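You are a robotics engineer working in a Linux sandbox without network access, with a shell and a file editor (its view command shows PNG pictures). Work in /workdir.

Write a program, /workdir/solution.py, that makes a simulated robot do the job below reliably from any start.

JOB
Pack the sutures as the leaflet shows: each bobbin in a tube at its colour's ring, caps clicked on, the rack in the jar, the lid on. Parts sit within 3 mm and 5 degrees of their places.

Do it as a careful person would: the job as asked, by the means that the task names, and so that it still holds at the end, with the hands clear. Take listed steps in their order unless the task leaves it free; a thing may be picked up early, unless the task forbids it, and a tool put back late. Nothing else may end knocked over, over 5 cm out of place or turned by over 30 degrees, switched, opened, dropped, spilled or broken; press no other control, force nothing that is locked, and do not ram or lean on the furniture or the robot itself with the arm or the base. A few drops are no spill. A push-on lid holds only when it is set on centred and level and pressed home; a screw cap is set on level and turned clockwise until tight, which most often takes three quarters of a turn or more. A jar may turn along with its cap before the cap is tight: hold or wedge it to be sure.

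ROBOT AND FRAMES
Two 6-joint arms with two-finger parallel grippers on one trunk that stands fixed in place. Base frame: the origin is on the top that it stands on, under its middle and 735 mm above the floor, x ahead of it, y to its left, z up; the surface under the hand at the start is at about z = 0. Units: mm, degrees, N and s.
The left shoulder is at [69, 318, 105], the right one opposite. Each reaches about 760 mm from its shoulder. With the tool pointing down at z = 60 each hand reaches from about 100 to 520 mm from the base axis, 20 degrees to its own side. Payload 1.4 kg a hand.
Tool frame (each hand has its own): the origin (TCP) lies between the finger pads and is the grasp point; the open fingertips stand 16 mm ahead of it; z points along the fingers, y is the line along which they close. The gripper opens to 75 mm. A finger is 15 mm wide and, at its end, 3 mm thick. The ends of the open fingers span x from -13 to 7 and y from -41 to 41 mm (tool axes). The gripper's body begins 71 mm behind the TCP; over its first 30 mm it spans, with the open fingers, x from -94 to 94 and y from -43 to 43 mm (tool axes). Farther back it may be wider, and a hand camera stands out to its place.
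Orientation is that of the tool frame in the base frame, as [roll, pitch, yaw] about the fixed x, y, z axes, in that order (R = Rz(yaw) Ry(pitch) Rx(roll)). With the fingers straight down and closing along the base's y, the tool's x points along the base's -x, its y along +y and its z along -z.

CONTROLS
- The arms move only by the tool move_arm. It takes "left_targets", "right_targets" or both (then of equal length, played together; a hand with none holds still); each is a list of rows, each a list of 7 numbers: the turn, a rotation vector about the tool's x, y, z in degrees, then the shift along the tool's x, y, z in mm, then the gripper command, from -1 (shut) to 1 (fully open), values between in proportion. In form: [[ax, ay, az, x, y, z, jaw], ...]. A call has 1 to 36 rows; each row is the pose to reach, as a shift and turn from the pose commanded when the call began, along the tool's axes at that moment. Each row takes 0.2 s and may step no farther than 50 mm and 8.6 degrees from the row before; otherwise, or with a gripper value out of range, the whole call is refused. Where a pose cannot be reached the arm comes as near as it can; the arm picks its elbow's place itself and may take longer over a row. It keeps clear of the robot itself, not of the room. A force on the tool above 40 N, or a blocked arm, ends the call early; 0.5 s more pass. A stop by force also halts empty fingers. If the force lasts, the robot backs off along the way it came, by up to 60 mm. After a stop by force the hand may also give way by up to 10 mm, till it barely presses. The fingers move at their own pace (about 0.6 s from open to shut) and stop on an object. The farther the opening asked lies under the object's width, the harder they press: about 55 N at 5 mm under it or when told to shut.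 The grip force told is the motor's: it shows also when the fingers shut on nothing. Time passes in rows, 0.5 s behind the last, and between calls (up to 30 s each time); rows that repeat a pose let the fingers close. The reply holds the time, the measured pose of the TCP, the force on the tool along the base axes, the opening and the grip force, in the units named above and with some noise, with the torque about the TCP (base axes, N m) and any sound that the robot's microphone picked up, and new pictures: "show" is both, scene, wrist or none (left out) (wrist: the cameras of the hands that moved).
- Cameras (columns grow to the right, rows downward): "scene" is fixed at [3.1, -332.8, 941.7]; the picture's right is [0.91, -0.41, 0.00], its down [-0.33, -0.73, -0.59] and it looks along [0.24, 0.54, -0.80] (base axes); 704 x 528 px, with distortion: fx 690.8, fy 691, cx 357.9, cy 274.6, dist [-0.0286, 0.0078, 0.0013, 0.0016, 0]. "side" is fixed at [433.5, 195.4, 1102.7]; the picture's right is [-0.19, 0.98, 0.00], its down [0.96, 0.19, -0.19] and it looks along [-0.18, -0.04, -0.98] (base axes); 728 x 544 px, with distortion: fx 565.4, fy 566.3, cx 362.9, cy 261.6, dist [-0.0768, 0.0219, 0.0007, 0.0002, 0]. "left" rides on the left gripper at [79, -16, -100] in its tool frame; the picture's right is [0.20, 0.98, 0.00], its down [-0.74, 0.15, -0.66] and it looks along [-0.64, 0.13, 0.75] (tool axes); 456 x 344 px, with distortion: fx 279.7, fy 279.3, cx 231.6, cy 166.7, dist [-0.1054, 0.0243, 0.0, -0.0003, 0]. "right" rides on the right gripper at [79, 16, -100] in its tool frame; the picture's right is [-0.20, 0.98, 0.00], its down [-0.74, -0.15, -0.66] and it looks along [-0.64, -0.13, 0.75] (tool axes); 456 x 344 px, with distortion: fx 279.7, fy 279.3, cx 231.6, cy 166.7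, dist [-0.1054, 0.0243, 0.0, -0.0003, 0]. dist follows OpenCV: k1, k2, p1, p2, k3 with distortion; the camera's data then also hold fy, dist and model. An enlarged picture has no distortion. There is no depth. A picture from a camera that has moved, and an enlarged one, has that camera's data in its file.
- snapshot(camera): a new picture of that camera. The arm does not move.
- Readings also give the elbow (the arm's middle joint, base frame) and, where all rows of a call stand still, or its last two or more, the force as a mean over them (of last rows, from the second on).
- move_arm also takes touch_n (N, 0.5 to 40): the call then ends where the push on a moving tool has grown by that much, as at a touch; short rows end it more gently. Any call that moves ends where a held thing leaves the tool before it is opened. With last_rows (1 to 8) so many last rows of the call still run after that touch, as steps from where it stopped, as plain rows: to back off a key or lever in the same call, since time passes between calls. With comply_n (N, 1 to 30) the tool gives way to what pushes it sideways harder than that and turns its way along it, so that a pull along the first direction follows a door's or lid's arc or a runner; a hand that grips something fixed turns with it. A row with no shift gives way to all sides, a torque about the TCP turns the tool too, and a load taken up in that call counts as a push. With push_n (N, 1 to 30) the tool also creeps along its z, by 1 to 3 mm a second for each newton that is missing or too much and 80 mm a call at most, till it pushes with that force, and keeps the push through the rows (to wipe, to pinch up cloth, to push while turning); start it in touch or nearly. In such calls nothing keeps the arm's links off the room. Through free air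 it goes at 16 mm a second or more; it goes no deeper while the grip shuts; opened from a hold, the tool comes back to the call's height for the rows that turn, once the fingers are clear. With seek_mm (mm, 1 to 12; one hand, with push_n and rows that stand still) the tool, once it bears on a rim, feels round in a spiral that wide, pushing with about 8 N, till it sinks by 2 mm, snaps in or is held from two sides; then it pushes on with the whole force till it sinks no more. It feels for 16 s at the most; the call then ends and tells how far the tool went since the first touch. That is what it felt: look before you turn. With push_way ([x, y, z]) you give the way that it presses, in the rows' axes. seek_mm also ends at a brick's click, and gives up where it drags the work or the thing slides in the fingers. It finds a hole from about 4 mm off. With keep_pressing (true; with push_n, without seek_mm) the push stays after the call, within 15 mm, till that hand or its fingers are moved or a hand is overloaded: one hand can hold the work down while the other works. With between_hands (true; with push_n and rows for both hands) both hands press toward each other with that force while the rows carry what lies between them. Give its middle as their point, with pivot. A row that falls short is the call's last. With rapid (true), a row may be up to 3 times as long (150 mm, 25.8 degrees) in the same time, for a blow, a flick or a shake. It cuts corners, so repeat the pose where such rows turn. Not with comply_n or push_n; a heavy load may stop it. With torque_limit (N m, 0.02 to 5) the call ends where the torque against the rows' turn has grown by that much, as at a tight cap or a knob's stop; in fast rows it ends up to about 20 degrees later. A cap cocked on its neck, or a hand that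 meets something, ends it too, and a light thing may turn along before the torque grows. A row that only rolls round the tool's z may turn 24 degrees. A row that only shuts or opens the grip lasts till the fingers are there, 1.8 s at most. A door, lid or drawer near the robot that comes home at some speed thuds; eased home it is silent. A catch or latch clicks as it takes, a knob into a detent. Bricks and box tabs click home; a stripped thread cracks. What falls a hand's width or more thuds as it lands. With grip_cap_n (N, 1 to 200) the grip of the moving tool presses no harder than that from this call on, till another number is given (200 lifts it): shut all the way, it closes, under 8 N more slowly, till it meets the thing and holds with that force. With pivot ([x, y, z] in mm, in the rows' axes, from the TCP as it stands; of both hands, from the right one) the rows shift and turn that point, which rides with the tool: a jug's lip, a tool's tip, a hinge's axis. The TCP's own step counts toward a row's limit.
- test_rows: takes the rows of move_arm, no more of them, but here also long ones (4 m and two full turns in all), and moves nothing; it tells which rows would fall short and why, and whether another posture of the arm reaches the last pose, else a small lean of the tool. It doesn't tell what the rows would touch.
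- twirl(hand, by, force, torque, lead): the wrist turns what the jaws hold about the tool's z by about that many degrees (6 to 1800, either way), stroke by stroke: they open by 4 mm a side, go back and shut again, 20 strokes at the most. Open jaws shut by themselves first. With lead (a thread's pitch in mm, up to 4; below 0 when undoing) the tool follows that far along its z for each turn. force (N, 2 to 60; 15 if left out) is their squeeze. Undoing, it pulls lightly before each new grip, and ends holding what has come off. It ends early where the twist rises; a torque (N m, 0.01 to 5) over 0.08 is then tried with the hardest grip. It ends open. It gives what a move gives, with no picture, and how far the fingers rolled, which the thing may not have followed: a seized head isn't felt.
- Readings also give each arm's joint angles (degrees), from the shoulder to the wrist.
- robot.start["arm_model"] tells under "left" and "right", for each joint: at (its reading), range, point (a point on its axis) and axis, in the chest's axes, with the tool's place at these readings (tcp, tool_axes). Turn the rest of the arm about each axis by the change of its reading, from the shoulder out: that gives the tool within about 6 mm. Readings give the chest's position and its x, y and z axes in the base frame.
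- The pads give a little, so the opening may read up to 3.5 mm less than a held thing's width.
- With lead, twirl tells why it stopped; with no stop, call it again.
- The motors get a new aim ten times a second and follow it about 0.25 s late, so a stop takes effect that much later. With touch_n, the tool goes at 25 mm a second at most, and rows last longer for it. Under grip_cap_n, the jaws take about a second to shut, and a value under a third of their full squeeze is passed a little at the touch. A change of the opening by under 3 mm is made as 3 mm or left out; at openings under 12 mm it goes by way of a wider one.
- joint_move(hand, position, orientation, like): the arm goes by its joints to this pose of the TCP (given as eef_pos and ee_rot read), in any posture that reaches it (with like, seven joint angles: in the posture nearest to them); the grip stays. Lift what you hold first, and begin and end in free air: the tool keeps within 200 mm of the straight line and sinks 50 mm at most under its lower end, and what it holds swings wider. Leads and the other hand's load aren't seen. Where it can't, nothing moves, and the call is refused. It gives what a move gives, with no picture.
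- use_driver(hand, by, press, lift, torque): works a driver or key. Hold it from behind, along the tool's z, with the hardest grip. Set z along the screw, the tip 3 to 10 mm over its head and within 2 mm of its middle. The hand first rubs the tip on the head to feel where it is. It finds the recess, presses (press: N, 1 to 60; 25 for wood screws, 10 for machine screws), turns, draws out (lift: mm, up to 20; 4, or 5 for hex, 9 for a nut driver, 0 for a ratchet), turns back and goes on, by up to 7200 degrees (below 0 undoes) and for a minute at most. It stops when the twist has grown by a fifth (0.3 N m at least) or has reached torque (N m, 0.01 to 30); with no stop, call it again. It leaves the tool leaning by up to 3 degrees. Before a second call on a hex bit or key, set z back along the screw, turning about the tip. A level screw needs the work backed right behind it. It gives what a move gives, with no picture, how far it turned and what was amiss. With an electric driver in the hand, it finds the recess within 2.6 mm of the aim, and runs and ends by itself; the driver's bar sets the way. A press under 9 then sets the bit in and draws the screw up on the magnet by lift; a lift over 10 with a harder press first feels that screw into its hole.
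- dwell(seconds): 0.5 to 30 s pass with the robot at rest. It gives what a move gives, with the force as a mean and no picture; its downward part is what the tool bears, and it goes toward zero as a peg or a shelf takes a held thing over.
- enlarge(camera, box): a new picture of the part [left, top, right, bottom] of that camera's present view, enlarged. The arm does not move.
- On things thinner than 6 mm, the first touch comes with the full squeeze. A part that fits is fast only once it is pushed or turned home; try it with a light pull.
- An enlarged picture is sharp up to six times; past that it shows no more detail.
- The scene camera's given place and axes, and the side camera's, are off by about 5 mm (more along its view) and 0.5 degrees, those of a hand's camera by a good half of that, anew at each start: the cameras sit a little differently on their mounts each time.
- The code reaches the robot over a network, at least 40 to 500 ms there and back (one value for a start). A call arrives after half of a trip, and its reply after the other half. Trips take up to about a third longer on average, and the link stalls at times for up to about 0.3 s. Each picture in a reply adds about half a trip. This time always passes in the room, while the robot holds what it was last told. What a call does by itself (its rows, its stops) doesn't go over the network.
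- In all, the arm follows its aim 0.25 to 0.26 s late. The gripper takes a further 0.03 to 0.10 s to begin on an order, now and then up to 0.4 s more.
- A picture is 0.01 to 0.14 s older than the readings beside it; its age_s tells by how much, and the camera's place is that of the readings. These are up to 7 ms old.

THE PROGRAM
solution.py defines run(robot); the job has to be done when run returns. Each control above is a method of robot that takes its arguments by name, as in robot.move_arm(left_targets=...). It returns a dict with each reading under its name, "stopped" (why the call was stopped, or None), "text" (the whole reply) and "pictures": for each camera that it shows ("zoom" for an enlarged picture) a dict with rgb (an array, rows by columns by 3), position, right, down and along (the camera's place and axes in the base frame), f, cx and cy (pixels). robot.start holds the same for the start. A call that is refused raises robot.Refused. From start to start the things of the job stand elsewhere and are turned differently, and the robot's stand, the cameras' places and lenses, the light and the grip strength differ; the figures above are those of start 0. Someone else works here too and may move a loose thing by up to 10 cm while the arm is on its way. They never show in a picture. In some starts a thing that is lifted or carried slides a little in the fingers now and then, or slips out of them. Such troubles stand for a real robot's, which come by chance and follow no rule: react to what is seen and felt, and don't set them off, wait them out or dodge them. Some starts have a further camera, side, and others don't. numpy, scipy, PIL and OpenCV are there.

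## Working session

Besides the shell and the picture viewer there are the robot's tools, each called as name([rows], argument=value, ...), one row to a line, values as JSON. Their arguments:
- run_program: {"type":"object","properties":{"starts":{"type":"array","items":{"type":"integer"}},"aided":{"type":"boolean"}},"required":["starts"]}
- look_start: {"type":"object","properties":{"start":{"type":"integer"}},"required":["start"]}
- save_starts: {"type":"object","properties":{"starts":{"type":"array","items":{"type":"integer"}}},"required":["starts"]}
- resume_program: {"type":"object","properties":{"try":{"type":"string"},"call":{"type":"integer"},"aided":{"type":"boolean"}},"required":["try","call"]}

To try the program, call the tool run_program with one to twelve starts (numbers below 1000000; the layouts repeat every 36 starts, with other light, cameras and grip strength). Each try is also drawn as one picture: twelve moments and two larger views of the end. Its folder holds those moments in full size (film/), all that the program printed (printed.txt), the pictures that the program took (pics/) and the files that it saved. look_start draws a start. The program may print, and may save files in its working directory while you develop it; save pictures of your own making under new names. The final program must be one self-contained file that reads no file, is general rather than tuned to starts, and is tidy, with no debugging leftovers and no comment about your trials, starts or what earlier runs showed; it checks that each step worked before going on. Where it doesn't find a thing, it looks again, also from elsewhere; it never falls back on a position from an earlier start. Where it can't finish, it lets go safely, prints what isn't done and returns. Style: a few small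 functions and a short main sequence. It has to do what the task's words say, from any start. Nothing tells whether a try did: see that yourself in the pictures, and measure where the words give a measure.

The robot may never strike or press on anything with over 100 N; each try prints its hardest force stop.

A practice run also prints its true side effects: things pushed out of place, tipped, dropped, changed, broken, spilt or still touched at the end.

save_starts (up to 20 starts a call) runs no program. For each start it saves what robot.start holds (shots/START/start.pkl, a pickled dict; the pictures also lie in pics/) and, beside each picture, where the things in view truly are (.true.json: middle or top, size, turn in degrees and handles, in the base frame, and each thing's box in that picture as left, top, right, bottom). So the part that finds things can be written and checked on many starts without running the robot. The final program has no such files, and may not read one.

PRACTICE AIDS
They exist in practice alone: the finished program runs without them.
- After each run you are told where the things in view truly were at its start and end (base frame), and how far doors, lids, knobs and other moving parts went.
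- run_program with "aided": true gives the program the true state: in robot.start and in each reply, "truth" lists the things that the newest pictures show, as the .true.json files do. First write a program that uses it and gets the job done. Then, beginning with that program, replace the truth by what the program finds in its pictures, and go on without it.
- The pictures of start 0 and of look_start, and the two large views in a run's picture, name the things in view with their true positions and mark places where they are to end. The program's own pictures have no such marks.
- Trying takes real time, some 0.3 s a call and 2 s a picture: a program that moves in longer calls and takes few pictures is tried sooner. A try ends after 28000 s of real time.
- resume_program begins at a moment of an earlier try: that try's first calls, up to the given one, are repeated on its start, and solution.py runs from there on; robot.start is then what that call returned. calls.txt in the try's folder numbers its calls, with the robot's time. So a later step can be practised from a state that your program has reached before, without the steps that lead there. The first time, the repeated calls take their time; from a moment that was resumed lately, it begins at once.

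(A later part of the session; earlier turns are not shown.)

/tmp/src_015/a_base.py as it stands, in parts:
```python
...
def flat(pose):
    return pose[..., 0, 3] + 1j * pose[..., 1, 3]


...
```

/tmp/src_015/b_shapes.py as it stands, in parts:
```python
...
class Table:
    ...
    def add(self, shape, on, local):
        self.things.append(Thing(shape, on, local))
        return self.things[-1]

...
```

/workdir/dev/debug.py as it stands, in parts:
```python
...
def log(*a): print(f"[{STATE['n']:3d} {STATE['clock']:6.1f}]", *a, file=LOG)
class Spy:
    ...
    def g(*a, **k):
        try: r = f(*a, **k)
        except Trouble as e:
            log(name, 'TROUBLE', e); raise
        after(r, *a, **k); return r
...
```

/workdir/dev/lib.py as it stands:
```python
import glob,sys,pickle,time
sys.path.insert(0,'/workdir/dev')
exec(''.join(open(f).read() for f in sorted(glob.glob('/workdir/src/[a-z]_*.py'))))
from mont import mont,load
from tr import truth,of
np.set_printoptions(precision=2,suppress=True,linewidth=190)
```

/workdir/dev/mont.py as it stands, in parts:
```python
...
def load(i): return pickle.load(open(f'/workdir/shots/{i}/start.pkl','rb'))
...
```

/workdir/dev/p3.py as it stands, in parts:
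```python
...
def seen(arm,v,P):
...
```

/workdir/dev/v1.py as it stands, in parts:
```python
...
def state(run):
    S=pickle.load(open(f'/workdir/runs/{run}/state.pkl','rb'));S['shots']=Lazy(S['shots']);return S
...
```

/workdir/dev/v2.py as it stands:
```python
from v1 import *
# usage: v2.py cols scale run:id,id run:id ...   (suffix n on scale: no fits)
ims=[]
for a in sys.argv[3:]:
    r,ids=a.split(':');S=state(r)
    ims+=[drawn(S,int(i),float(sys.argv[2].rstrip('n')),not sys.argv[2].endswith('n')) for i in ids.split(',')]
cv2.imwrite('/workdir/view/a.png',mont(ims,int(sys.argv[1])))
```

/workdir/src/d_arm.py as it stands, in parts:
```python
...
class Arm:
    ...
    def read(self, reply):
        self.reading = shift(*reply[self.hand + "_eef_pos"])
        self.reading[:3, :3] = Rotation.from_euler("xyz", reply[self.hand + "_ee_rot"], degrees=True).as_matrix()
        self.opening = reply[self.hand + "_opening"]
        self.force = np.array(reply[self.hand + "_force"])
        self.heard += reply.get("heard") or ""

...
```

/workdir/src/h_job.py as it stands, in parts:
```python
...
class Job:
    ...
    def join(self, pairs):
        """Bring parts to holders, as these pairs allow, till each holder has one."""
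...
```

```bash
cd /workdir; for s in 9 14 15 24 29 30 11 16; do echo "== $s"; grep -E "RECOVER|SEATED|to spot|TROUBLE|rack to jar|done" runs/016_start$s/log.txt | cut -c1-130; done; tail -60 runs/016_start15/log.txt | cut -c1-200
```

```text
== 9
[535  983.2] RECOVER the cap is not where it was
[601 1103.5] RECOVER the cap is not where it was
[642 1194.9] MOVE right full rack to jar cost 0.2 tilt 30 az 70 20 drop 0
[675 1249.3] SEATED full rack [2.62 1.36 0.02] [-0.    0.01]
[675 1249.3] RECOVER the full rack does not sit right
[679 1254.9] MOVE right full rack to jar cost 1.4 tilt 5 az 270 -90 drop 0
[707 1288.4] SEATED full rack [-1.4   1.83  0.14] [0.1  0.18]
[707 1288.4] RECOVER the full rack does not sit right
[711 1293.8] MOVE right full rack to jar cost 1.32 tilt 5 az 270 -90 drop 0
[738 1325.6] SEATED full rack [-1.49  2.37 -0.45] [0.01 0.16]
[738 1325.6] RECOVER the full rack does not sit right
[742 1331.2] MOVE right full rack to jar cost 1.37 tilt 5 az 270 -90 drop 0
[770 1364.7] SEATED full rack [-1.07  2.13  0.12] [0.   0.18]
[770 1364.7] RECOVER the full rack does not sit right
[774 1370.5] MOVE right full rack to jar cost 1.33 tilt 5 az 270 -90 drop 0
[798 1402.1] SEATED full rack [-0.31  0.59  0.22] [-0.04  0.16]
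[802 1410.5] RECOVER the lid is not where it was
[836 1471.2] SEATED lid [ 1.15 -1.18  0.43] [-0.18  0.49]
[838 1483.4] done; real 1316 cpu 236
== 14
[276  676.7] MOVE right rack to spot cost 1.48 tilt 25 az 90 -30 drop 0
[667 1311.1] MOVE right jar to spot cost 2.41 tilt 60 az 20 20 drop 0
[690 1352.5] MOVE right full rack to jar cost 0.29 tilt 30 az 30 50 drop 0
[720 1412.0] SEATED full rack [ 2.6   0.81 -0.17] [ 0.04 -0.15]
[720 1412.0] RECOVER the full rack does not sit right
[728 1428.6] MOVE right full rack to jar cost 1.56 tilt 5 az 170 170 drop 0
[759 1471.9] SEATED full rack [-0.29 -1.9  -0.42] [ 0.09 -0.04]
[759 1471.9] RECOVER the full rack does not sit right
[767 1489.2] MOVE right full rack to jar cost 1.56 tilt 5 az 170 170 drop 0
[788 1524.3] SEATED full rack [-2.65 -0.   -0.51] [ 0.07 -0.05]
[788 1524.3] RECOVER the full rack does not sit right
[796 1542.0] MOVE right full rack to jar cost 1.68 tilt 5 az 300 -60 drop 0
[823 1581.8] SEATED full rack [-1.27 -1.19 -0.47] [ 0.06 -0.06]
[823 1581.8] RECOVER the full rack does not sit right
[831 1599.1] MOVE right full rack to jar cost 1.58 tilt 5 az 170 170 drop 0
[859 1639.6] SEATED full rack [-0.25 -2.21 -0.78] [ 0.09 -0.04]
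[859 1639.6] RECOVER the full rack does not sit right
[867 1656.7] MOVE right full rack to jar cost 1.74 tilt 5 az 170 170 drop 0
[897 1700.6] SEATED full rack [-0.29 -1.32 -0.33] [ 0.02 -0.09]
[924 1747.3] SEATED lid [ 0.56 -1.17 -0.54] [ 0.1 -0.1]
[926 1758.6] done; real 1450 cpu 247
== 15
[215  553.6] RECOVER the block of tubes is not where it was
[219  564.1] RECOVER the block of tubes is not where it was
[223  574.7] RECOVER the block of tubes is not where it was
[227  585.3] RECOVER the block of tubes is not where it was
[231  595.7] RECOVER the block of tubes is not where it was
[235  606.2] RECOVER the block of tubes is not where it was
[239  616.7] RECOVER the block of tubes is not where it was
[245  635.0] done; real 884 cpu 202
== 24
[588  971.4] MOVE right full rack to jar cost 1.65 tilt 45 az 10 0 drop 0
[622 1023.5] SEATED full rack [ 3.77 -1.05 -0.39] [0.05 0.21]
[622 1023.5] RECOVER the full rack does not sit right
[622 1023.5] MOVE right full rack to jar cost 4.74 tilt 30 az 360 0 drop 0
[651 1047.9] SEATED full rack [ 1.26  0.86 -0.68] [0.05 0.22]
[651 1047.9] RECOVER the full rack does not sit right
[651 1047.9] MOVE right full rack to jar cost 4.62 tilt 30 az 360 0 drop 0
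[683 1073.9] SEATED full rack [ 0.23 -0.14 -0.48] [-0.06  0.17]
[710 1111.4] SEATED lid [ 1.29 -0.33 -0.06] [-0.12  0.09]
[712 1120.2] done; real 1251 cpu 227
== 29
[513  986.8] RECOVER the cap is not where it was
[601 1128.2] MOVE right full rack to jar cost 2.04 tilt 45 az 70 20 drop 0
[641 1190.9] SEATED full rack [-1.01  1.43 -0.15] [ 0.04 -0.01]
[641 1190.9] RECOVER the full rack does not sit right
[643 1193.6] MOVE right full rack to jar cost 3.85 tilt 25 az 30 30 drop 0
[670 1219.1] SEATED full rack [ 0.23 -0.17 -0.44] [0.1  0.06]
[683 1237.9] RECOVER stopped in row 7 (right hand): the held thing left the tool; the commanded pose is now the measured one
[703 1288.9] RECOVER stopped in row 6 (right hand): the held thing left the tool; the commanded pose is now the measured one
[738 1360.9] SEATED lid [0.72 0.01 0.35] [-0.12 -0.08]
[740 1371.4] done; real 1293 cpu 237
== 30
[583 1196.1] MOVE right jar to spot cost 2.28 tilt 40 az 10 10 drop 0
[603 1230.2] MOVE right full rack to jar cost 1.99 tilt 45 az 40 0 drop 0
[634 1295.8] SEATED full rack [ 4.01 -0.29 -0.8 ] [-0.42  0.2 ]
[634 1295.8] RECOVER the full rack does not sit right
[634 1295.8] MOVE right full rack to jar cost 4.55 tilt 30 az 360 0 drop 0
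[664 1334.3] SEATED full rack [ 2.33 -0.64 -0.87] [-0.27  0.28]
[664 1334.3] RECOVER the full rack does not sit right
[664 1334.3] MOVE right full rack to jar cost 4.52 tilt 30 az 360 0 drop 0
[698 1379.3] SEATED full rack [ 0.69 -0.41 -1.04] [-0.25  0.27]
[727 1429.6] SEATED lid [ 1.42 -0.13 -0.38] [-0.11  0.23]
[729 1440.0] done; real 1304 cpu 219
== 11
[476  902.9] RECOVER the cap is not where it was
[600 1100.6] MOVE right full rack to jar cost 0.39 tilt 35 az 70 20 drop 0
[634 1155.2] SEATED full rack [ 2.58  1.59 -0.46] [0.27 0.45]
[634 1155.2] RECOVER the full rack does not sit right
[638 1161.7] MOVE right full rack to jar cost 2.67 tilt 15 az 20 20 drop 0
[659 1183.6] SEATED full rack [-1.58  0.3  -0.38] [0.28 0.51]
[659 1183.6] RECOVER the full rack does not sit right
[663 1190.0] MOVE right full rack to jar cost 2.64 tilt 15 az 20 20 drop 0
[693 1215.7] SEATED full rack [ 0.08 -1.27 -0.57] [0.23 0.48]
[721 1254.5] SEATED lid [-0.77  0.62 -0.25] [-0.12  0.28]
[723 1263.7] done; real 1186 cpu 214
== 16
[613 1387.2] MOVE right full rack to jar cost 0.28 tilt 30 az 60 10 drop 0
[647 1457.2] SEATED full rack [1.06 2.15 0.34] [0.02 0.19]
[647 1457.2] RECOVER the full rack does not sit right
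[651 1464.8] MOVE right full rack to jar cost 1.48 tilt 5 az 250 -110 drop 0
[680 1514.3] SEATED full rack [-0.23 -1.08  0.01] [0.15 0.33]
[705 1563.7] SEATED lid [-0.89  0.56 -0.51] [-0.11  0.2 ]
[707 1574.0] done; real 1316 cpu 222
[211  544.2]    l  7rows last[ -3.21  -0.51 -28.24  -0.43] pos[268.3 167.  104.9] F[ 0.   0.7 -1.4] open 21.0 gf 0.1  
[212  544.2]  fit rack pic212 share 0.82 at[270.5 197.7   0.3] lean[-0.1  0.1] moved[ 0.2 -0.2  0.3 -0.2 -0.  -0.1] TRUTH-fit[-1.4  1.2 -0.3] tilt 0
[212  544.2]  fit tube pic212 share 0.49 at[271.9 166.3   4.2] lean[0.2 0.1] moved[ 0.  -0.2 -0.1 -0.3  0.2  0. ] TRUTH-fit[-1.   0.6 -0.2] tilt 0
[212  544.2] COSTS [0.61 0.62 0.69]
[212  544.2] MOVE left tube to ring cost 0.69 tilt 35 az 70 10 drop 0
[213  552.6]    l 36rows last[185.33 378.73 -35.82  -0.17] pos[426.3 561.  117.8] F[5.8 1.9 0.5] open 31.1 gf 0.1  
[214  553.6]    l  2rows last[ 9.42  0.54 13.58 -0.17] pos[426.6 560.7 103.2] F[-0.3  0.   1.3] open 31.1 gf 0.0  
[215  553.6]  fit block of tubes pic215 share 0.35 at[405.3 469.6   1.8] lean[-0.1 -0.3] moved[-1.5 -0.3  1.  -0.  -0.3  0.2] 
[215  553.6] RECOVER the block of tubes is not where it was
[216  559.1]    l 20rows last[  76.66   34.73 -142.38   -0.17] pos[347.5 435.6 176.7] F[ 0.2  1.1 -0.3] open 31.1 gf 0.0  
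[217  559.1]  fit block of tubes pic217 share 0.85 at[405.5 467.2   1.5] lean[-0.1 -0.4] moved[-0.   0.7  0.7  0.  -0.4 -0.1] 
[217  559.1] COSTS [0.61 0.62 0.69]
[217  559.1] MOVE left tube to ring cost 0.69 tilt 35 az 70 10 drop 0
[218  564.1]    l 20rows last[-107.67   85.44   91.53   -0.17] pos[430.2 554.8 102.9] F[0.8 0.6 0.3] open 31.1 gf 0.1  
[219  564.1]  fit block of tubes pic219 share 0.37 at[405.9 468.5   1.9] lean[-0.1 -0.3] moved[-1.6 -0.1  1.2 -0.1 -0.3  0.1] 
[219  564.1] RECOVER the block of tubes is not where it was
[220  569.7]    l 20rows last[  74.09   38.   -140.68   -0.17] pos[347.4 438.7 177. ] F[ 0.6 -0.6 -0.6] open 31.1 gf 0.0  
[221  569.7]  fit block of tubes pic221 share 0.85 at[405.4 467.1   1.2] lean[-0.  -0.4] moved[-0.1  0.   0.5  0.1 -0.4 -0. ] 
[221  569.7] COSTS [0.61 0.62 0.69]
[221  569.7] MOVE left tube to ring cost 0.69 tilt 35 az 70 10 drop 0
[222  574.7]    l 20rows last[-105.57   82.17   92.4    -0.17] pos[429.3 557.  103.1] F[0.7 0.4 1.2] open 31.1 gf 0.0  
[223  574.7]  fit block of tubes pic223 share 0.32 at[405.6 468.4   1.7] lean[-0.1 -0.2] moved[-1.7 -0.2  1.1 -0.  -0.3  0.2] 
[223  574.7] RECOVER the block of tubes is not where it was
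[224  580.2]    l 20rows last[  76.3    35.69 -141.97   -0.17] pos[344.5 434.8 176.5] F[2.2 1.1 0.8] open 31.1 gf 0.1  
[225  580.2]  fit block of tubes pic225 share 0.84 at[405.2 467.2   1.2] lean[-0.  -0.4] moved[ 0.1  0.2  0.6  0.1 -0.4  0. ] 
[225  580.2] COSTS [0.61 0.62 0.69]
[225  580.2] MOVE left tube to ring cost 0.69 tilt 35 az 70 10 drop 0
[226  585.3]    l 20rows last[-108.23   85.69   91.63   -0.17] pos[427.9 558.4 100.9] F[3. 1. 1.] open 31.1 gf 0.0  
[227  585.3]  fit block of tubes pic227 share 0.36 at[405.2 470.2   1.9] lean[-0.2 -0.4] moved[-2.4 -0.8  1.3 -0.1 -0.5  0.4] 
[227  585.3] RECOVER the block of tubes is not where it was
[228  590.7]    l 20rows last[  76.41   35.34 -142.45   -0.17] pos[346.7 434.9 175.2] F[2.  1.5 0.9] open 31.1 gf 0.1  
[229  590.7]  fit block of tubes pic229 share 0.84 at[405.3 467.1   1.3] lean[-0.  -0.4] moved[-0.  -0.1  0.7  0.1 -0.4  0. ] 
[229  590.7] COSTS [0.61 0.62 0.69]
[229  590.7] MOVE left tube to ring cost 0.69 tilt 35 az 70 10 drop 0
[230  595.7]    l 20rows last[-107.7    85.74   91.1    -0.17] pos[430.2 556.4 103.8] F[ 0.1 -0.2  0.2] open 31.1 gf 0.0  
[231  595.7]  fit block of tubes pic231 share 0.37 at[405.6 468.9   1.9] lean[-0.1 -0.3] moved[-1.6 -0.3  1.3 -0.1 -0.3  0.2] 
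[231  595.7] RECOVER the block of tubes is not where it was
[232  601.2]    l 20rows last[  76.21   36.14 -141.76   -0.17] pos[346.5 434.9 175.9] F[-1.6 -0.2 -0.8] open 31.1 gf 0.1  
[233  601.2]  fit block of tubes pic233 share 0.85 at[405.1 467.7   1.2] lean[-0.1 -0.4] moved[-0.5  0.3  0.6  0.  -0.4  0.1] 
[233  601.2] COSTS [0.61 0.62 0.69]
[233  601.2] MOVE left tube to ring cost 0.69 tilt 35 az 70 10 drop 0
[234  606.2]    l 20rows last[-107.78   86.34   91.39   -0.17] pos[430.9 558.4 103. ] F[0.6 0.9 0.4] open 31.1 gf 0.1  
[235  606.2]  fit block of tubes pic235 share 0.34 at[405.5 469.4   2. ] lean[-0.1 -0.2] moved[-1.7 -0.3  1.4 -0.1 -0.2  0.2] 
[235  606.2] RECOVER the block of tubes is not where it was
[236  611.8]    l 20rows last[  76.4    35.89 -142.35   -0.17] pos[345.9 435.4 176.2] F[-1.9 -0.9 -1.4] open 31.1 gf 0.1  
[237  611.8]  fit block of tubes pic237 share 0.86 at[405.1 467.7   0.9] lean[ 0.  -0.4] moved[-0.  -0.   0.3  0.1 -0.4  0. ] 
[237  611.8] COSTS [0.61 0.62 0.69]
[237  611.8] MOVE left tube to ring cost 0.69 tilt 35 az 70 10 drop 0
[238  616.7]    l 20rows last[-107.62   85.9    91.85   -0.17] pos[426.8 556.4  99.2] F[1.7 1.7 0. ] open 31.1 gf 0.0  
[239  616.7]  fit block of tubes pic239 share 0.44 at[406.1 468.3   1.7] lean[-0.2 -0.6] moved[-4.  -0.1  1.2 -0.1 -0.7  0. ] 
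[239  616.7] RECOVER the block of tubes is not where it was
[240  622.2]    l 20rows last[  72.4    34.69 -143.18   -0.17] pos[347.9 437.4 179.8] F[1.7 1.  0.8] open 31.1 gf 0.2  
[241  622.2]  fit block of tubes pic241 share 0.85 at[405.4 467.3   1.2] lean[-0.  -0.4] moved[-0.3  0.6  0.8  0.1 -0.4 -0.1] 
[241  622.2] COSTS [0.61 0.62 0.69]
[241  622.2] MOVE left tube to ring cost 0.69 tilt 35 az 70 10 drop 0
[242  627.2]    l 20rows last[-105.54   83.57   94.83   -0.17] pos[428.1 558.  102.9] F[ 4.6  2.3 -0.2] open 31.1 gf 0.1  
[243  627.2]  fit block of tubes pic243 share 0.35 at[405.5 469.5   2. ] lean[-0.2 -0.3] moved[-2.  -0.3  1.4 -0.1 -0.3  0.2] 
[244  632.0]    l 19rows last[ 149.62  154.43 -201.79   -0.17] pos[202.2 386.4 180.1] F[-0.3  0.7  1.7] open 31.1 gf 0.0  
[245  635.0]    l 12rows last[20.38 81.31 -5.99 -0.17] pos[143.1 445.2 180.8] F[ 0.2 -0.7 -0.2] open 31.1 gf 0.1  
[245  635.0] done; real 884 cpu 202
```

View /workdir/runs/016_start14/film.png

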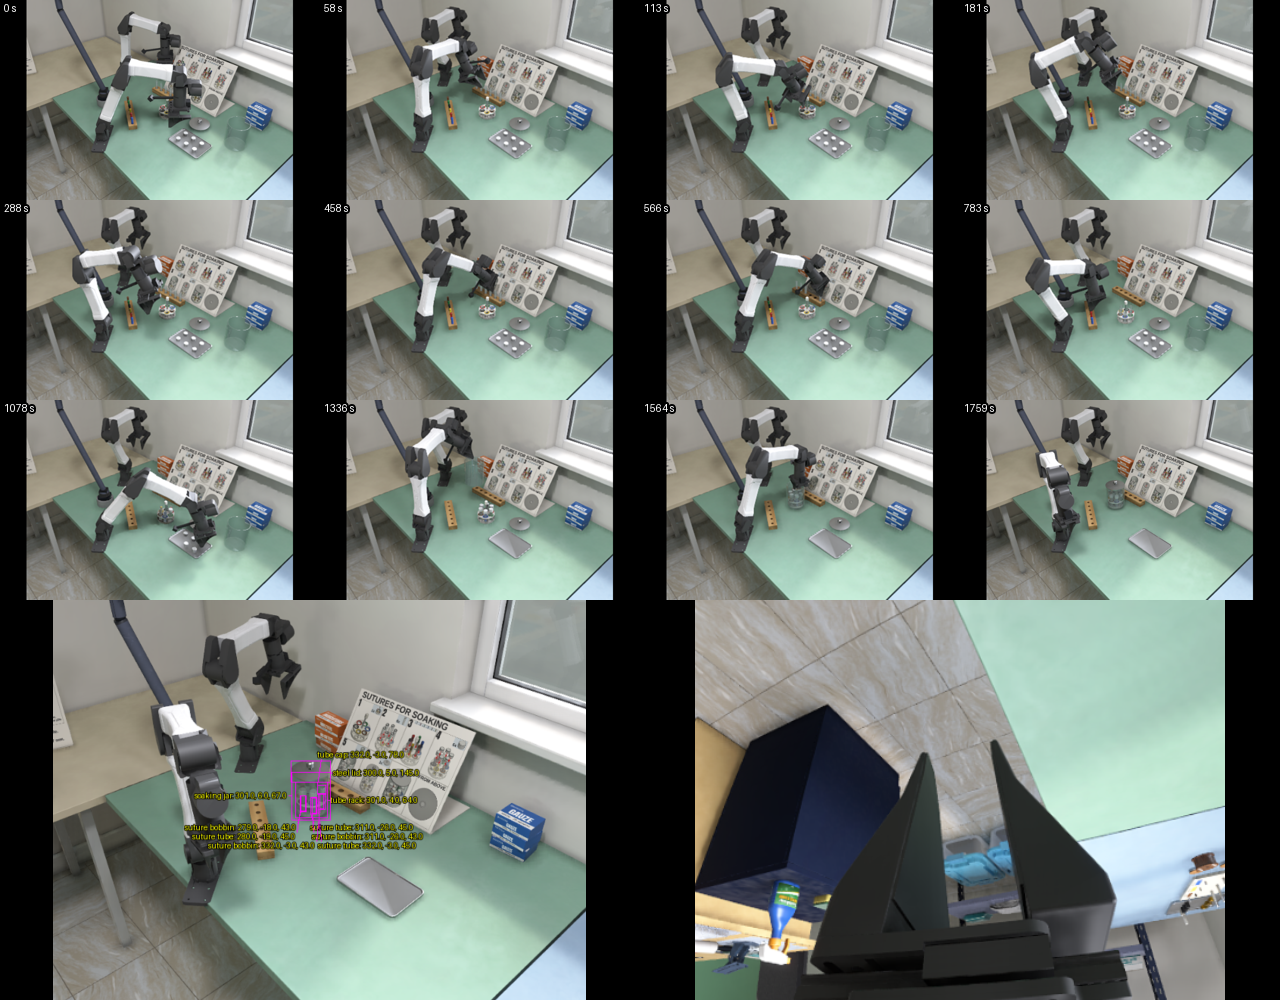

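```bash
cd /workdir && sed -n '/^\[679 .*MOVE/,/^\[738 .*SEATED/p' runs/016_start9/log.txt | cut -c1-190 | awk '!s[substr($0,1,60)]++' | head -80; cd dev; python v2.py 3 1 016_start15:215,217,239 016_start9:697,698,707
```

```text
[679 1254.9] MOVE right full rack to jar cost 1.4 tilt 5 az 270 -90 drop 0
[680 1262.5]    r 33rows last[-33.31  -5.63  72.33  -0.2 ] pos[ 455.8 -124.8  157.5] F[ 2.7 -0.4  1.5] open 29.9 gf 0.0  
[681 1262.5]  fit full rack pic681 share 0.64 at[ 456.9 -128.9    4.9] lean[-0.2 -0.1] moved[-0.   0.1 -0.1  0.2 -0.1 -0.1] TRUTH-fit[-3.7 -2.   0.1] tilt 0
[682 1263.9]    r  3rows last[-1.77 -2.22 10.6  -0.2 ] pos[ 455.  -125.6  147.1] F[3.7 0.2 1. ] open 29.9 gf 0.1  
[683 1263.9]  fit full rack pic683 share 0.61 at[ 456.9 -129.5    5.1] lean[-0.3 -0. ] moved[ 0.4  0.5  0.1  0.2 -0.2 -0. ] TRUTH-fit[-3.7 -1.5 -0.1] tilt 0
[684 1265.4]    r  4rows last[-2.63 -0.93 16.56 -0.2 ] pos[ 454.9 -126.2  131.1] F[4.4 1.  2.1] open 29.9 gf 0.0  
[685 1265.4]  fit full rack pic685 share 0.60 at[ 456.4 -129.2    4.5] lean[-0.2 -0.2] moved[ 0.3 -0.2 -0.6  0.3 -0.  -0.1] TRUTH-fit[-3.2 -1.6  0.5] tilt 0
[686 1267.3]    r  1rows last[ 0.  0. -0. -1.] pos[ 455.  -125.9  130.7] F[ 0.6 -0.6 -0.4] open 15.1 gf 40.6 {'grip_cap_n': 45} 
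[687 1267.3]  fit full rack pic687 share 0.60 at[ 456.4 -129.     4.4] lean[-0.1 -0.1] moved[-0.1  0.1 -0.3  0.2 -0.   0.3] TRUTH-fit[-2.2 -1.9  0.6] tilt 0
[688 1268.5]    r  2rows last[ 1.55 -0.17 -3.61 -1.  ] pos[ 454.1 -125.2  133. ] F[-3.2 -0.4 -3.5] open 15.1 gf 40.6  
[689 1268.5]  fit full rack pic689 share 0.58 at[ 455.6 -129.1    6.6] lean[-0. -0.] moved[-0.1  0.   0.   0.   0.   0.1] TRUTH-fit[-2.6 -2.9  0.4] tilt 0
[690 1270.0] TRUTH MOVED tube rack [453.0, -131.0, 65.0] -> [452.0, -132.0, 68.0] yaw 104.0 104.0 tilt 0
[690 1270.0]    r  2rows last[-1.27 -0.22 -1.07 -1.  ] pos[ 453.8 -126.3  134.3] F[-2.3 -0.4 -2.9] open 15.1 gf 40.5  
[691 1270.0]  fit full rack pic691 share 0.59 at[ 454.8 -130.     8.2] lean[ 0.1 -0. ] moved[-0.1 -0.   0.2  0.   0.  -0. ] TRUTH-fit[-2.9 -1.9  0.8] tilt 0
[692 1270.0]  fit jar pic692 share 0.38 at[ 453.9 -129.2    0.8] lean[-0.2 -0.5] moved[ 0.5  0.5  0.8  0.5 -0.2  0. ] TRUTH-fit[-2.7 -2.2 -0.8] tilt 0
[692 1270.0] OFF 1.27 height -1.58
[693 1271.3]    r  2rows last[ 1.81 -1.62 -1.1  -1.  ] pos[ 452.  -124.9  134.5] F[ 2.8  0.9 -0.6] open 15.1 gf 40.6  
[694 1272.5]    r  2rows last[ 0.1   0.13 -0.41 -1.  ] pos[ 452.4 -125.9  134.8] F[-5.  -0.8 -4.1] open 15.1 gf 40.2  
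[695 1272.5]  fit full rack pic695 share 0.60 at[ 452.9 -129.8    8.8] lean[0.2 0.1] moved[ 0.  -0.  -0.1 -0.  -0.  -0. ] TRUTH-fit[-2.1 -2.3  0.2] tilt 1
[696 1272.5]  fit jar pic696 share 0.38 at[ 453.5 -128.4    0.8] lean[-0.  -0.5] moved[ 0.7  0.7  0.4  0.5 -0.   0. ] TRUTH-fit[-2.4 -3.  -0.8] tilt 0
[696 1272.5] OFF 1.42 height -0.88
[697 1273.8]    r  2rows last[ 0.71 -0.44  0.08 -1.  ] pos[ 452.5 -125.2  135.6] F[-2.2  0.  -3.3] open 15.1 gf 40.1  
[698 1274.8]    r  2rows last[ 0.36 -0.17 -0.06 -1.  ] pos[ 452.5 -125.2  135.6] F[-2.7 -0.3 -3.8] open 15.1 gf 40.3  
[699 1275.8]    r  2rows last[ 0.36 -0.17 -0.06 -1.  ] pos[ 451.9 -124.8  135.6] F[-0.7 -0.9 -1.5] open 15.1 gf 40.6  
[700 1275.8]  fit full rack pic700 share 0.60 at[ 452.7 -128.8    9.2] lean[0.3 0.1] moved[-0.  -0.1  0.1 -0.   0.1  0. ] TRUTH-fit[-2.  -3.3  0.8] tilt 1
[701 1275.8]  fit jar pic701 share 0.37 at[ 453.2 -127.5    0.6] lean[ 0.  -0.6] moved[-0.3  1.   0.2  0.6  0.   0. ] TRUTH-fit[-2.2 -3.8 -0.6] tilt 0
[701 1275.8] OFF 1.37 height -0.26
[702 1277.3] TRUTH MOVED tube rack [452.0, -132.0, 68.0] -> [450.0, -131.0, 64.0] yaw 104.0 104.0 tilt 1
[702 1277.3]    r  3rows last[ 0.69 -0.45  4.66 -1.  ] pos[ 451.  -123.2  131.3] F[3.9 0.7 1.8] open 15.1 gf 40.3 {'touch_n': 10} 
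[702 1277.3] SINK 4.5 4.54 [3.9 0.7 1.8]
[703 1278.3]    r  1rows last[ 0.    0.   -0.   -0.45] pos[ 451.5 -122.2  131.6] F[3.1 0.7 0.6] open 21.1 gf 0.1  
[704 1280.3]    r  7rows last[  4.09   1.38 -27.89  -0.45] pos[ 451.9 -121.3  160.4] F[-2.6 -1.2 -1.3] open 21.1 gf 0.1  
[705 1280.3]  fit full rack pic705 share 0.63 at[ 452.  -127.3    4.4] lean[-0.2 -0.1] moved[-0.   0.1 -0.9  0.2 -0.1 -0.1] TRUTH-fit[-2.8 -3.6  0.6] tilt 0
[706 1288.4]    r 33rows last[-17.02 -43.96 -62.04  -0.45] pos[ 404.  -146.1  218.1] F[-2.7 -1.4 -2.2] open 21.1 gf 0.1  
[707 1288.4]  fit jar pic707 share 0.49 at[ 456.2 -129.3   -0.6] lean[-0.3  0. ] moved[ 0.7  0.6 -0.9 -0.  -0.3  0. ] TRUTH-fit[-4.9 -2.7  0.6] tilt 0
[707 1288.4]  fit full rack pic707 share 0.57 at[ 454.  -127.8    4.6] lean[0.1 0.2] moved[-0.5  0.1  0.4 -0.2 -0.1 -0. ] TRUTH-fit[-5.1 -3.4  0.4] tilt 0
[707 1288.4] SEATED full rack [-1.4   1.83  0.14] [0.1  0.18]
[707 1288.4] RECOVER the full rack does not sit right
[708 1291.1]    r  6rows last[  8.58   2.25 -11.86  -0.45] pos[ 393.4 -150.1  226.7] F[2.4 1.2 1.8] open 21.1 gf 0.0  
[709 1291.1]  fit full rack pic709 share 0.56 at[ 453.8 -127.5    4.6] lean[0.1 0.1] moved[-0.4  0.1 -0.2 -0.1  0.   0.2] TRUTH-fit[-4.9 -3.6  0.4] tilt 0
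[710 1293.8]    r  6rows last[-9.25 -4.12 14.22 -0.45] pos[ 404.9 -145.5  216.7] F[-1.1 -0.4 -0.2] open 21.1 gf 0.1  
[711 1293.8]  fit jar pic711 share 0.49 at[ 456.2 -129.2   -1. ] lean[-0.3  0.1] moved[ 1.2  0.1 -0.7 -0.1 -0.3 -0. ] TRUTH-fit[-4.8 -2.9  1. ] tilt 0
[711 1293.8] MOVE right full rack to jar cost 1.32 tilt 5 az 270 -90 drop 0
[712 1301.4]    r 33rows last[-29.55  -4.15  71.9   -0.2 ] pos[ 452.2 -123.3  156.6] F[3.  0.9 2. ] open 29.9 gf 0.0  
[713 1301.4]  fit full rack pic713 share 0.62 at[ 452.7 -128.7    4.8] lean[-0.2 -0.1] moved[ 0.2  0.1  0.2  0.2 -0.1 -0.3] TRUTH-fit[-3.5 -2.3  0.2] tilt 0
[714 1302.8]    r  3rows last[-3.1  -2.21  9.65 -0.2 ] pos[ 450.2 -124.4  146. ] F[2.3 1.9 1. ] open 29.9 gf 0.0  
[715 1302.8]  fit full rack pic715 share 0.61 at[ 452.8 -129.1    4.7] lean[-0.2 -0.1] moved[ 0.4 -0.2 -0.2  0.2 -0.1  0. ] TRUTH-fit[-3.6 -1.8  0.3] tilt 0
[716 1304.4]    r  4rows last[-2.86 -0.66 16.57 -0.2 ] pos[ 450.7 -126.2  129.9] F[-0.8  0.4 -1.3] open 29.9 gf 0.0  
[717 1304.4]  fit full rack pic717 share 0.62 at[ 452.4 -129.5    4.4] lean[-0.2 -0.2] moved[-0.   0.4 -0.5  0.2 -0.  -0.1] TRUTH-fit[-3.3 -1.4  0.6] tilt 0
[718 1305.7]    r  1rows last[ 0. -0.  0. -1.] pos[ 451.  -126.4  129.9] F[1.2 0.9 0.9] open 14.8 gf 40.6 {'grip_cap_n': 45} 
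[719 1305.7]  fit full rack pic719 share 0.59 at[ 452.4 -129.6    4.3] lean[-0.2 -0.2] moved[ 0.1 -0.1 -0.4  0.2  0.   0.1] TRUTH-fit[-3.3 -1.2  0.7] tilt 0
[720 1306.9] TRUTH MOVED tube rack [450.0, -131.0, 64.0] -> [448.0, -131.0, 68.0] yaw 104.0 104.0 tilt 0
[720 1306.9]    r  2rows last[ 0.54  0.03 -3.82 -1.  ] pos[ 450.1 -126.3  133.4] F[-3.1 -0.2 -3. ] open 14.8 gf 41.2  
[721 1306.9]  fit full rack pic721 share 0.59 at[ 451.4 -129.7    7.9] lean[-0.1 -0.1] moved[-0.  -0.1 -0.  -0.1  0.  -0. ] TRUTH-fit[-3.2 -1.1  1.1] tilt 0
[722 1308.0] TRUTH MOVED tube rack [448.0, -131.0, 68.0] -> [454.0, -131.0, 67.0] yaw 104.0 104.0 tilt 0
[722 1308.0]    r  2rows last[ 0.87  4.28  0.67 -1.  ] pos[ 455.7 -127.   132.6] F[-3.5 -0.6 -3. ] open 14.8 gf 41.4  
[723 1309.0]    r  2rows last[ 0.56 -0.27 -0.18 -1.  ] pos[ 455.3 -126.5  132.4] F[ 0.3  0.9 -1.2] open 14.8 gf 40.7  
[724 1310.0]    r  2rows last[ 0.42 -0.14 -0.25 -1.  ] pos[ 454.8 -126.3  132.5] F[-1.2  0.  -2.6] open 14.8 gf 41.3  
[725 1310.0]  fit full rack pic725 share 0.58 at[ 455.4 -129.5    7. ] lean[ 0.3 -0. ] moved[ 0.   0.1 -0.1  0.1 -0.   0. ] TRUTH-fit[-2.7 -2.5 -0. ] tilt 1
[726 1310.0]  fit jar pic726 share 0.38 at[ 453.9 -128.8    0.6] lean[-0.2 -0.5] moved[ 1.   0.4  1.1  0.5 -0.2 -0. ] TRUTH-fit[-2.7 -2.6 -0.6] tilt 0
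[726 1310.0] OFF 1.6 height -2.55
[727 1311.7] TRUTH MOVED tube rack [454.0, -131.0, 67.0] -> [451.0, -132.0, 68.0] yaw 104.0 103.0 tilt 1
[727 1311.7]    r  2rows last[ 0.94 -2.34 -1.87 -1.  ] pos[ 452.4 -125.1  134.1] F[-0.8  0.8 -2.6] open 14.8 gf 40.6  
[728 1311.7]  fit full rack pic728 share 0.59 at[ 453.1 -128.4    8.6] lean[ 0.3 -0. ] moved[ 0. -0.  0. -0.  0.  0.] TRUTH-fit[-2.4 -3.6  0.4] tilt 1
[729 1311.7]  fit jar pic729 share 0.38 at[ 453.4 -127.3    1. ] lean[-0.1 -0.6] moved[ 0.5  1.5  0.7  0.6 -0.1 -0. ] TRUTH-fit[-2.3 -4.  -1. ] tilt 0
[729 1311.7] OFF 1.05 height -1.42
[730 1313.0]    r  2rows last[ 1.65 -0.53 -0.51 -1.  ] pos[ 452.4 -123.7  135.1] F[-0.8  0.2 -2.7] open 14.8 gf 40.8  
[731 1313.0]  fit full rack pic731 share 0.59 at[ 453.  -127.     9.7] lean[ 0.2 -0. ] moved[-0. -0.  0. -0.  0. -0.] TRUTH-fit[-2.3 -2.9  0.3] tilt 1
[732 1313.0]  fit jar pic732 share 0.40 at[ 453.1 -127.6    0.9] lean[-0.  -0.6] moved[-0.2  0.8  0.4  0.6 -0.  -0. ] TRUTH-fit[-2.1 -3.7 -0.9] tilt 0
[732 1313.0] OFF 0.61 height -0.19
[733 1314.5] TRUTH MOVED tube rack [451.0, -132.0, 68.0] -> [450.0, -130.0, 65.0] yaw 103.0 103.0 tilt 1
[733 1314.5]    r  3rows last[-0.7  -0.61  4.35 -1.  ] pos[ 451.4 -123.8  130.7] F[4.1 0.5 0.4] open 14.8 gf 40.8 {'touch_n': 10} 
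[733 1314.5] SINK 4.5 4.46 [4.1 0.5 0.4]
[734 1315.5]    r  1rows last[ 0.    0.    0.   -0.45] pos[ 451.6 -123.6  130.5] F[3.  0.3 0.9] open 20.8 gf 0.1  
[735 1317.5]    r  7rows last[  3.48   1.35 -27.52  -0.45] pos[ 451.8 -123.3  160.5] F[-2.3 -0.2 -1.3] open 20.8 gf 0.2  
[736 1317.5]  fit full rack pic736 share 0.65 at[ 451.7 -127.8    4.7] lean[-0.1 -0. ] moved[ 0.1 -0.3 -0.7  0.1 -0.1 -0.1] TRUTH-fit[-2.6 -2.2  0.3] tilt 0
[737 1325.6]    r 33rows last[-15.25 -44.51 -62.73  -0.45] pos[ 402.8 -145.5  216.8] F[2.3 0.9 1.8] open 20.8 gf 0.2  
[738 1325.6]  fit jar pic738 share 0.49 at[ 455.7 -129.3    0.1] lean[-0.3 -0. ] moved[ 0.2 -0.5 -0.4  0.  -0.3  0. ] TRUTH-fit[-4.4 -2.7 -0.1] tilt 0
[738 1325.6]  fit full rack pic738 share 0.58 at[ 453.6 -127.2    4.7] lean[0.  0.2] moved[ 0.3 -0.1  0.2 -0.1 -0.1  0.3] TRUTH-fit[-4.6 -2.9  0.3] tilt 0
[738 1325.6] SEATED full rack [-1.49  2.37 -0.45] [0.01 0.16]Traceback (most recent call last):
  File "/workdir/dev/v2.py", line 6, in <module>
    ims+=[drawn(S,int(i),float(sys.argv[2].rstrip('n')),not sys.argv[2].endswith('n')) for i in ids.split(',')]
          ~~~~~^^^^^^^^^^^^^^^^^^^^^^^^^^^^^^^^^^^^^^^^^^^^^^^^^^^^^^^^^^^^^^^^^^^^^^^
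  File "/workdir/dev/v1.py", line 11, in drawn
    sh=S['shots'][i];im=cv2.resize(sh['rgb'][...,::-1],None,fx=scale,fy=scale,interpolation=cv2.INTER_CUBIC)
       ~~~~~~~~~~^^^
  File "/workdir/dev/v1.py", line 5, in __getitem__
    v=dict.__getitem__(s,k)
KeyError: 697
```

```bash
cd /workdir/dev && cat > w2.py <<'EOF'
# the steep measure of the rack in the jar against truth
from v1 import *
import re
E=[]
for run in sys.argv[1:]:
    S=state(run)
    for n,v in re.findall(r'\[ *(\d+) +[\d.]+\] SEATED full rack \[(.*?)\]',open(f'/workdir/runs/{run}/log.txt').read()):
        T=S['shots'][int(n)]['truth'];g=lambda n:np.array([t['centre'] for t in T if t['name']==n])
        v=np.array(v.split(),float);tb=g('suture tube');r=tb.mean(0) if len(tb)==6 else g('tube rack')[0]
        t=(r-g('soaking jar')[0])[:2];f=[f for f in S['fits'] if f['id']==int(n)];c=f[0]['camera'];d=flat(f[0]['pose'])-flat(c)
        E.append(v[:2]-t);print(run,n,'seen',v[:2],'true',t.round(1),'err',(v[:2]-t).round(1),'elev',round(np.degrees(np.arctan2(c[2,3]-134,abs(d)))),[round(x['share'],2) for x in f])
print(np.mean(E,0),np.std(E,0))
EOF
python w2.py 016_start9 016_start14 016_start24 016_start29 016_start30 016_start11 016_start16;  python v2.py 3 1 016_start15:215,217,239 016_start9:700,701,707
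```

```text
016_start9 675 seen [2.62 1.36] true [2.3 0.7] err [0.3 0.7] elev 44 [np.float64(0.46), np.float64(0.57)]
016_start9 707 seen [-1.4   1.83] true [-1.7  1. ] err [0.3 0.8] elev 44 [np.float64(0.49), np.float64(0.57)]
016_start9 738 seen [-1.49  2.37] true [-2.2  1.3] err [0.7 1. ] elev 44 [np.float64(0.49), np.float64(0.58)]
016_start9 770 seen [-1.07  2.13] true [-1.3  1.3] err [0.3 0.8] elev 44 [np.float64(0.48), np.float64(0.56)]
016_start9 798 seen [-0.31  0.59] true [-0.5 -0.2] err [0.2 0.8] elev 44 [np.float64(0.44), np.float64(0.55)]
016_start14 720 seen [2.6  0.81] true [2.5 0.7] err [0.1 0.1] elev 44 [np.float64(0.62), np.float64(0.68)]
016_start14 759 seen [-0.29 -1.9 ] true [-0.7 -2.2] err [0.4 0.3] elev 44 [np.float64(0.63), np.float64(0.7)]
016_start14 788 seen [-2.65 -0.  ] true [-3.5 -0.8] err [0.8 0.8] elev 44 [np.float64(0.59), np.float64(0.67)]
016_start14 823 seen [-1.27 -1.19] true [-1.7 -2. ] err [0.4 0.8] elev 44 [np.float64(0.61), np.float64(0.68)]
016_start14 859 seen [-0.25 -2.21] true [ 0.3 -3. ] err [-0.6  0.8] elev 44 [np.float64(0.59), np.float64(0.7)]
016_start14 897 seen [-0.29 -1.32] true [ 0.3 -2. ] err [-0.6  0.7] elev 44 [np.float64(0.61), np.float64(0.67)]
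016_start24 622 seen [ 3.77 -1.05] true [ 3.3 -0.7] err [ 0.4 -0.4] elev 30 [np.float64(0.71), np.float64(0.63)]
016_start24 651 seen [1.26 0.86] true [0.5 1. ] err [ 0.8 -0.1] elev 30 [np.float64(0.7), np.float64(0.64)]
016_start24 683 seen [ 0.23 -0.14] true [-0.5  0. ] err [ 0.7 -0.1] elev 29 [np.float64(0.7), np.float64(0.64)]
016_start29 641 seen [-1.01  1.43] true [-0.8  1.5] err [-0.2 -0.1] elev 35 [np.float64(0.68), np.float64(0.67)]
016_start29 670 seen [ 0.23 -0.17] true [ 0.2 -0.3] err [0.1 0.2] elev 35 [np.float64(0.68), np.float64(0.67)]
016_start30 634 seen [ 4.01 -0.29] true [2.7 0.2] err [ 1.3 -0.5] elev 30 [np.float64(0.67), np.float64(0.61)]
016_start30 664 seen [ 2.33 -0.64] true [ 0.5 -0.5] err [ 1.8 -0.1] elev 30 [np.float64(0.67), np.float64(0.62)]
016_start30 698 seen [ 0.69 -0.41] true [-1.5 -0.2] err [ 2.2 -0.2] elev 30 [np.float64(0.65), np.float64(0.61)]
016_start11 634 seen [2.58 1.59] true [1.8 1.2] err [0.7 0.4] elev 40 [np.float64(0.56), np.float64(0.68)]
016_start11 659 seen [-1.58  0.3 ] true [-2.3  0. ] err [0.8 0.3] elev 40 [np.float64(0.57), np.float64(0.69)]
016_start11 693 seen [ 0.08 -1.27] true [-1.2 -1.5] err [1.2 0.2] elev 40 [np.float64(0.56), np.float64(0.7)]
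016_start16 647 seen [1.06 2.15] true [1.8 2.3] err [-0.8 -0.2] elev 44 [np.float64(0.66), np.float64(0.74)]
016_start16 680 seen [-0.23 -1.08] true [-0.2 -1.2] err [-0.1  0.1] elev 44 [np.float64(0.66), np.float64(0.73)]
[0.47 0.3 ] [0.7  0.45]
```

View /workdir/view/a.png

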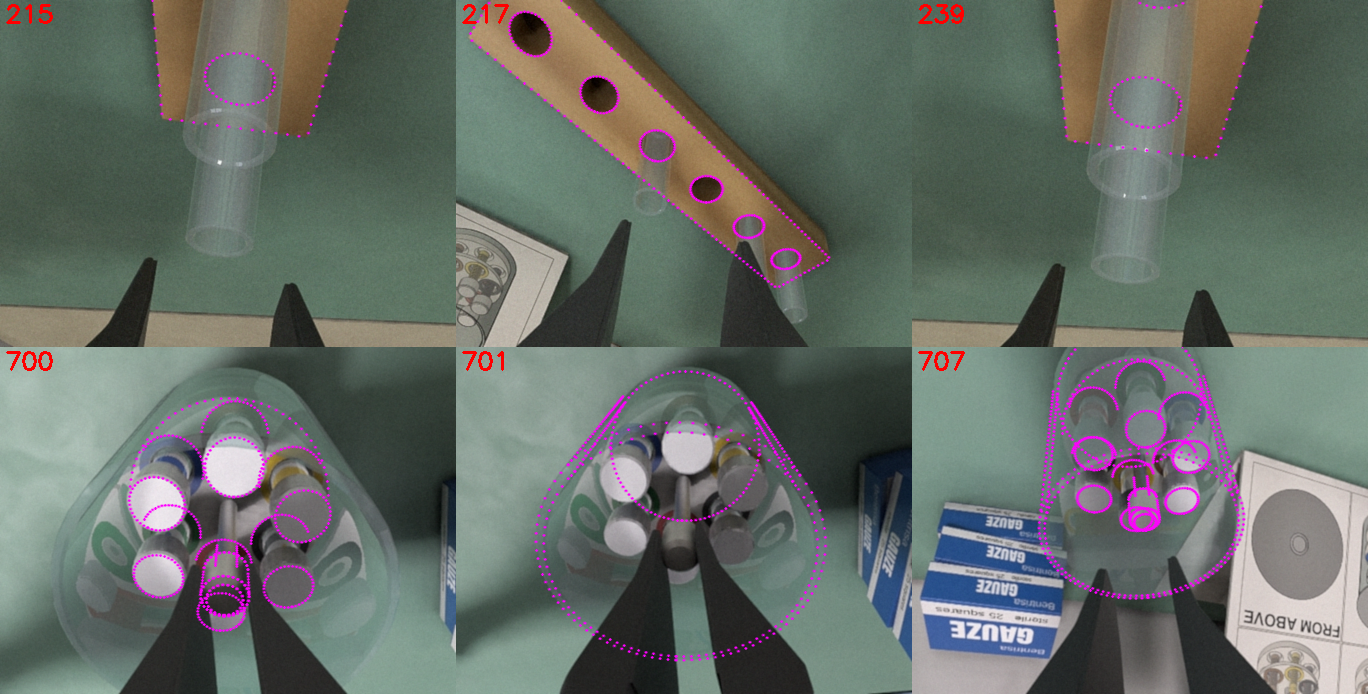

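```bash
cd /workdir/dev && cat > w3.py <<'EOF'
# lowest shares by shape over runs
import re,glob,sys,collections,numpy as np,pickle
D=collections.defaultdict(list)
for d in sorted(sum((glob.glob(f'/workdir/runs/{a}_*') for a in sys.argv[1:]),[])):
    S=pickle.load(open(d+'/state.pkl','rb'))
    for f in S['fits']:
        sp=tuple(f['spread']);k={(3,3,2,.5,.5,1.5):'standing',(.7,.7,.4,.7,.7,.01):'holder',(1,.5,1,.4,.6,.4):'hand'}.get(sp)
        if k: D[f['name'],k].append((round(f['share'],2),d.split('/')[-1][1:].replace('_start',':'),f['id']))
for k,v in sorted(D.items()):
    v.sort();s=np.array([x[0] for x in v]);seen=set();low=[]
    for x in v:
        if x[1] not in seen: seen.add(x[1]);low.append(f'{x[0]}@{x[1]}/{x[2]}')
    print(k,len(v),np.percentile(s,[2,10,50]).round(2),' '.join(low[:7]))
EOF
python w3.py 015 016
```

```text
('block of bobbins', 'standing') 487 [0.58 0.65 0.76] 0.53@15:8/381 0.54@16:15/116 0.54@16:29/348 0.57@16:9/292 0.58@15:9/403 0.59@16:11/382 0.59@16:16/341
('block of tubes', 'standing') 442 [0.52 0.78 0.87] 0.32@16:15/223 0.6@15:10/222 0.65@16:29/177 0.69@15:3/167 0.72@16:11/254 0.76@15:26/227 0.76@15:8/236
('bobbin', 'hand') 355 [0.7  0.73 0.78] 0.65@15:3/426 0.7@15:8/389 0.7@16:16/426 0.7@16:29/394 0.71@15:26/336 0.71@15:27/386 0.71@16:9/448
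('bobbin', 'holder') 441 [0.67 0.73 0.83] 0.46@16:24/432 0.47@15:26/426 0.52@16:9/316 0.63@15:3/385 0.64@16:30/397 0.66@16:29/311 0.67@16:11/313
('cap', 'hand') 334 [0.61 0.68 0.78] 0.41@15:10/496 0.42@15:14/673 0.43@15:27/496 0.58@16:29/479 0.61@16:16/491 0.61@16:30/461 0.63@15:8/457
('cap', 'holder') 90 [0.69 0.72 0.78] 0.68@15:3/517 0.68@16:29/461 0.69@15:26/452 0.7@15:14/576 0.7@15:27/535 0.71@16:16/471 0.71@16:30/447
('cap', 'standing') 356 [0.18 0.71 0.79] 0.1@16:29/513 0.14@16:11/476 0.14@16:9/539 0.16@15:0/497 0.19@15:8/517 0.65@15:27/515 0.66@16:30/457
('full rack', 'hand') 244 [0.39 0.48 0.57] 0.28@16:14/704 0.3@15:14/777 0.37@15:9/678 0.44@16:9/658 0.45@16:30/615 0.47@15:10/652 0.5@16:29/656
('full rack', 'standing') 258 [0.48 0.54 0.62] 0.45@15:9/686 0.45@16:30/613 0.47@16:9/652 0.51@16:29/651 0.52@15:10/665 0.52@16:11/610 0.53@15:27/687
('jar', 'hand') 23 [0.5  0.53 0.64] 0.48@15:26/600 0.52@15:27/665 0.62@15:14/732 0.64@16:14/678 0.67@16:30/593
('jar', 'standing') 240 [0.38 0.46 0.59] 0.35@15:9/732 0.37@16:9/701 0.4@15:27/865 0.42@15:26/616 0.44@16:16/694 0.46@15:14/809 0.46@16:11/707
('lid', 'hand') 68 [0.38 0.71 0.79] 0.21@15:9/734 0.33@16:14/915 0.48@16:24/703 0.7@15:26/671 0.7@16:30/716 0.72@15:10/679 0.72@16:9/818
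('lid', 'standing') 95 [0.21 0.75 0.88] 0.17@15:27/846 0.2@16:9/802 0.25@15:9/701 0.65@16:30/708 0.74@16:11/703 0.8@16:29/680 0.82@15:26/664
('rack', 'hand') 7 [0.88 0.88 0.89] 0.88@15:14/292 0.88@16:14/286
('rack', 'standing') 1146 [0.53 0.57 0.8 ] 0.49@15:3/586 0.5@15:27/609 0.51@15:10/577 0.51@15:8/548 0.51@16:16/607 0.51@16:30/535 0.53@15:14/648
('tube', 'hand') 450 [0.31 0.49 0.61] 0.27@15:9/306 0.42@16:15/172 0.47@15:3/200 0.48@16:30/157 0.49@15:27/185 0.5@15:26/188 0.51@15:10/261
('tube', 'holder') 663 [0.45 0.54 0.67] 0.36@15:3/223 0.42@16:30/257 0.45@16:15/170 0.47@16:16/244 0.48@15:26/439 0.49@15:9/354 0.5@16:29/156
```

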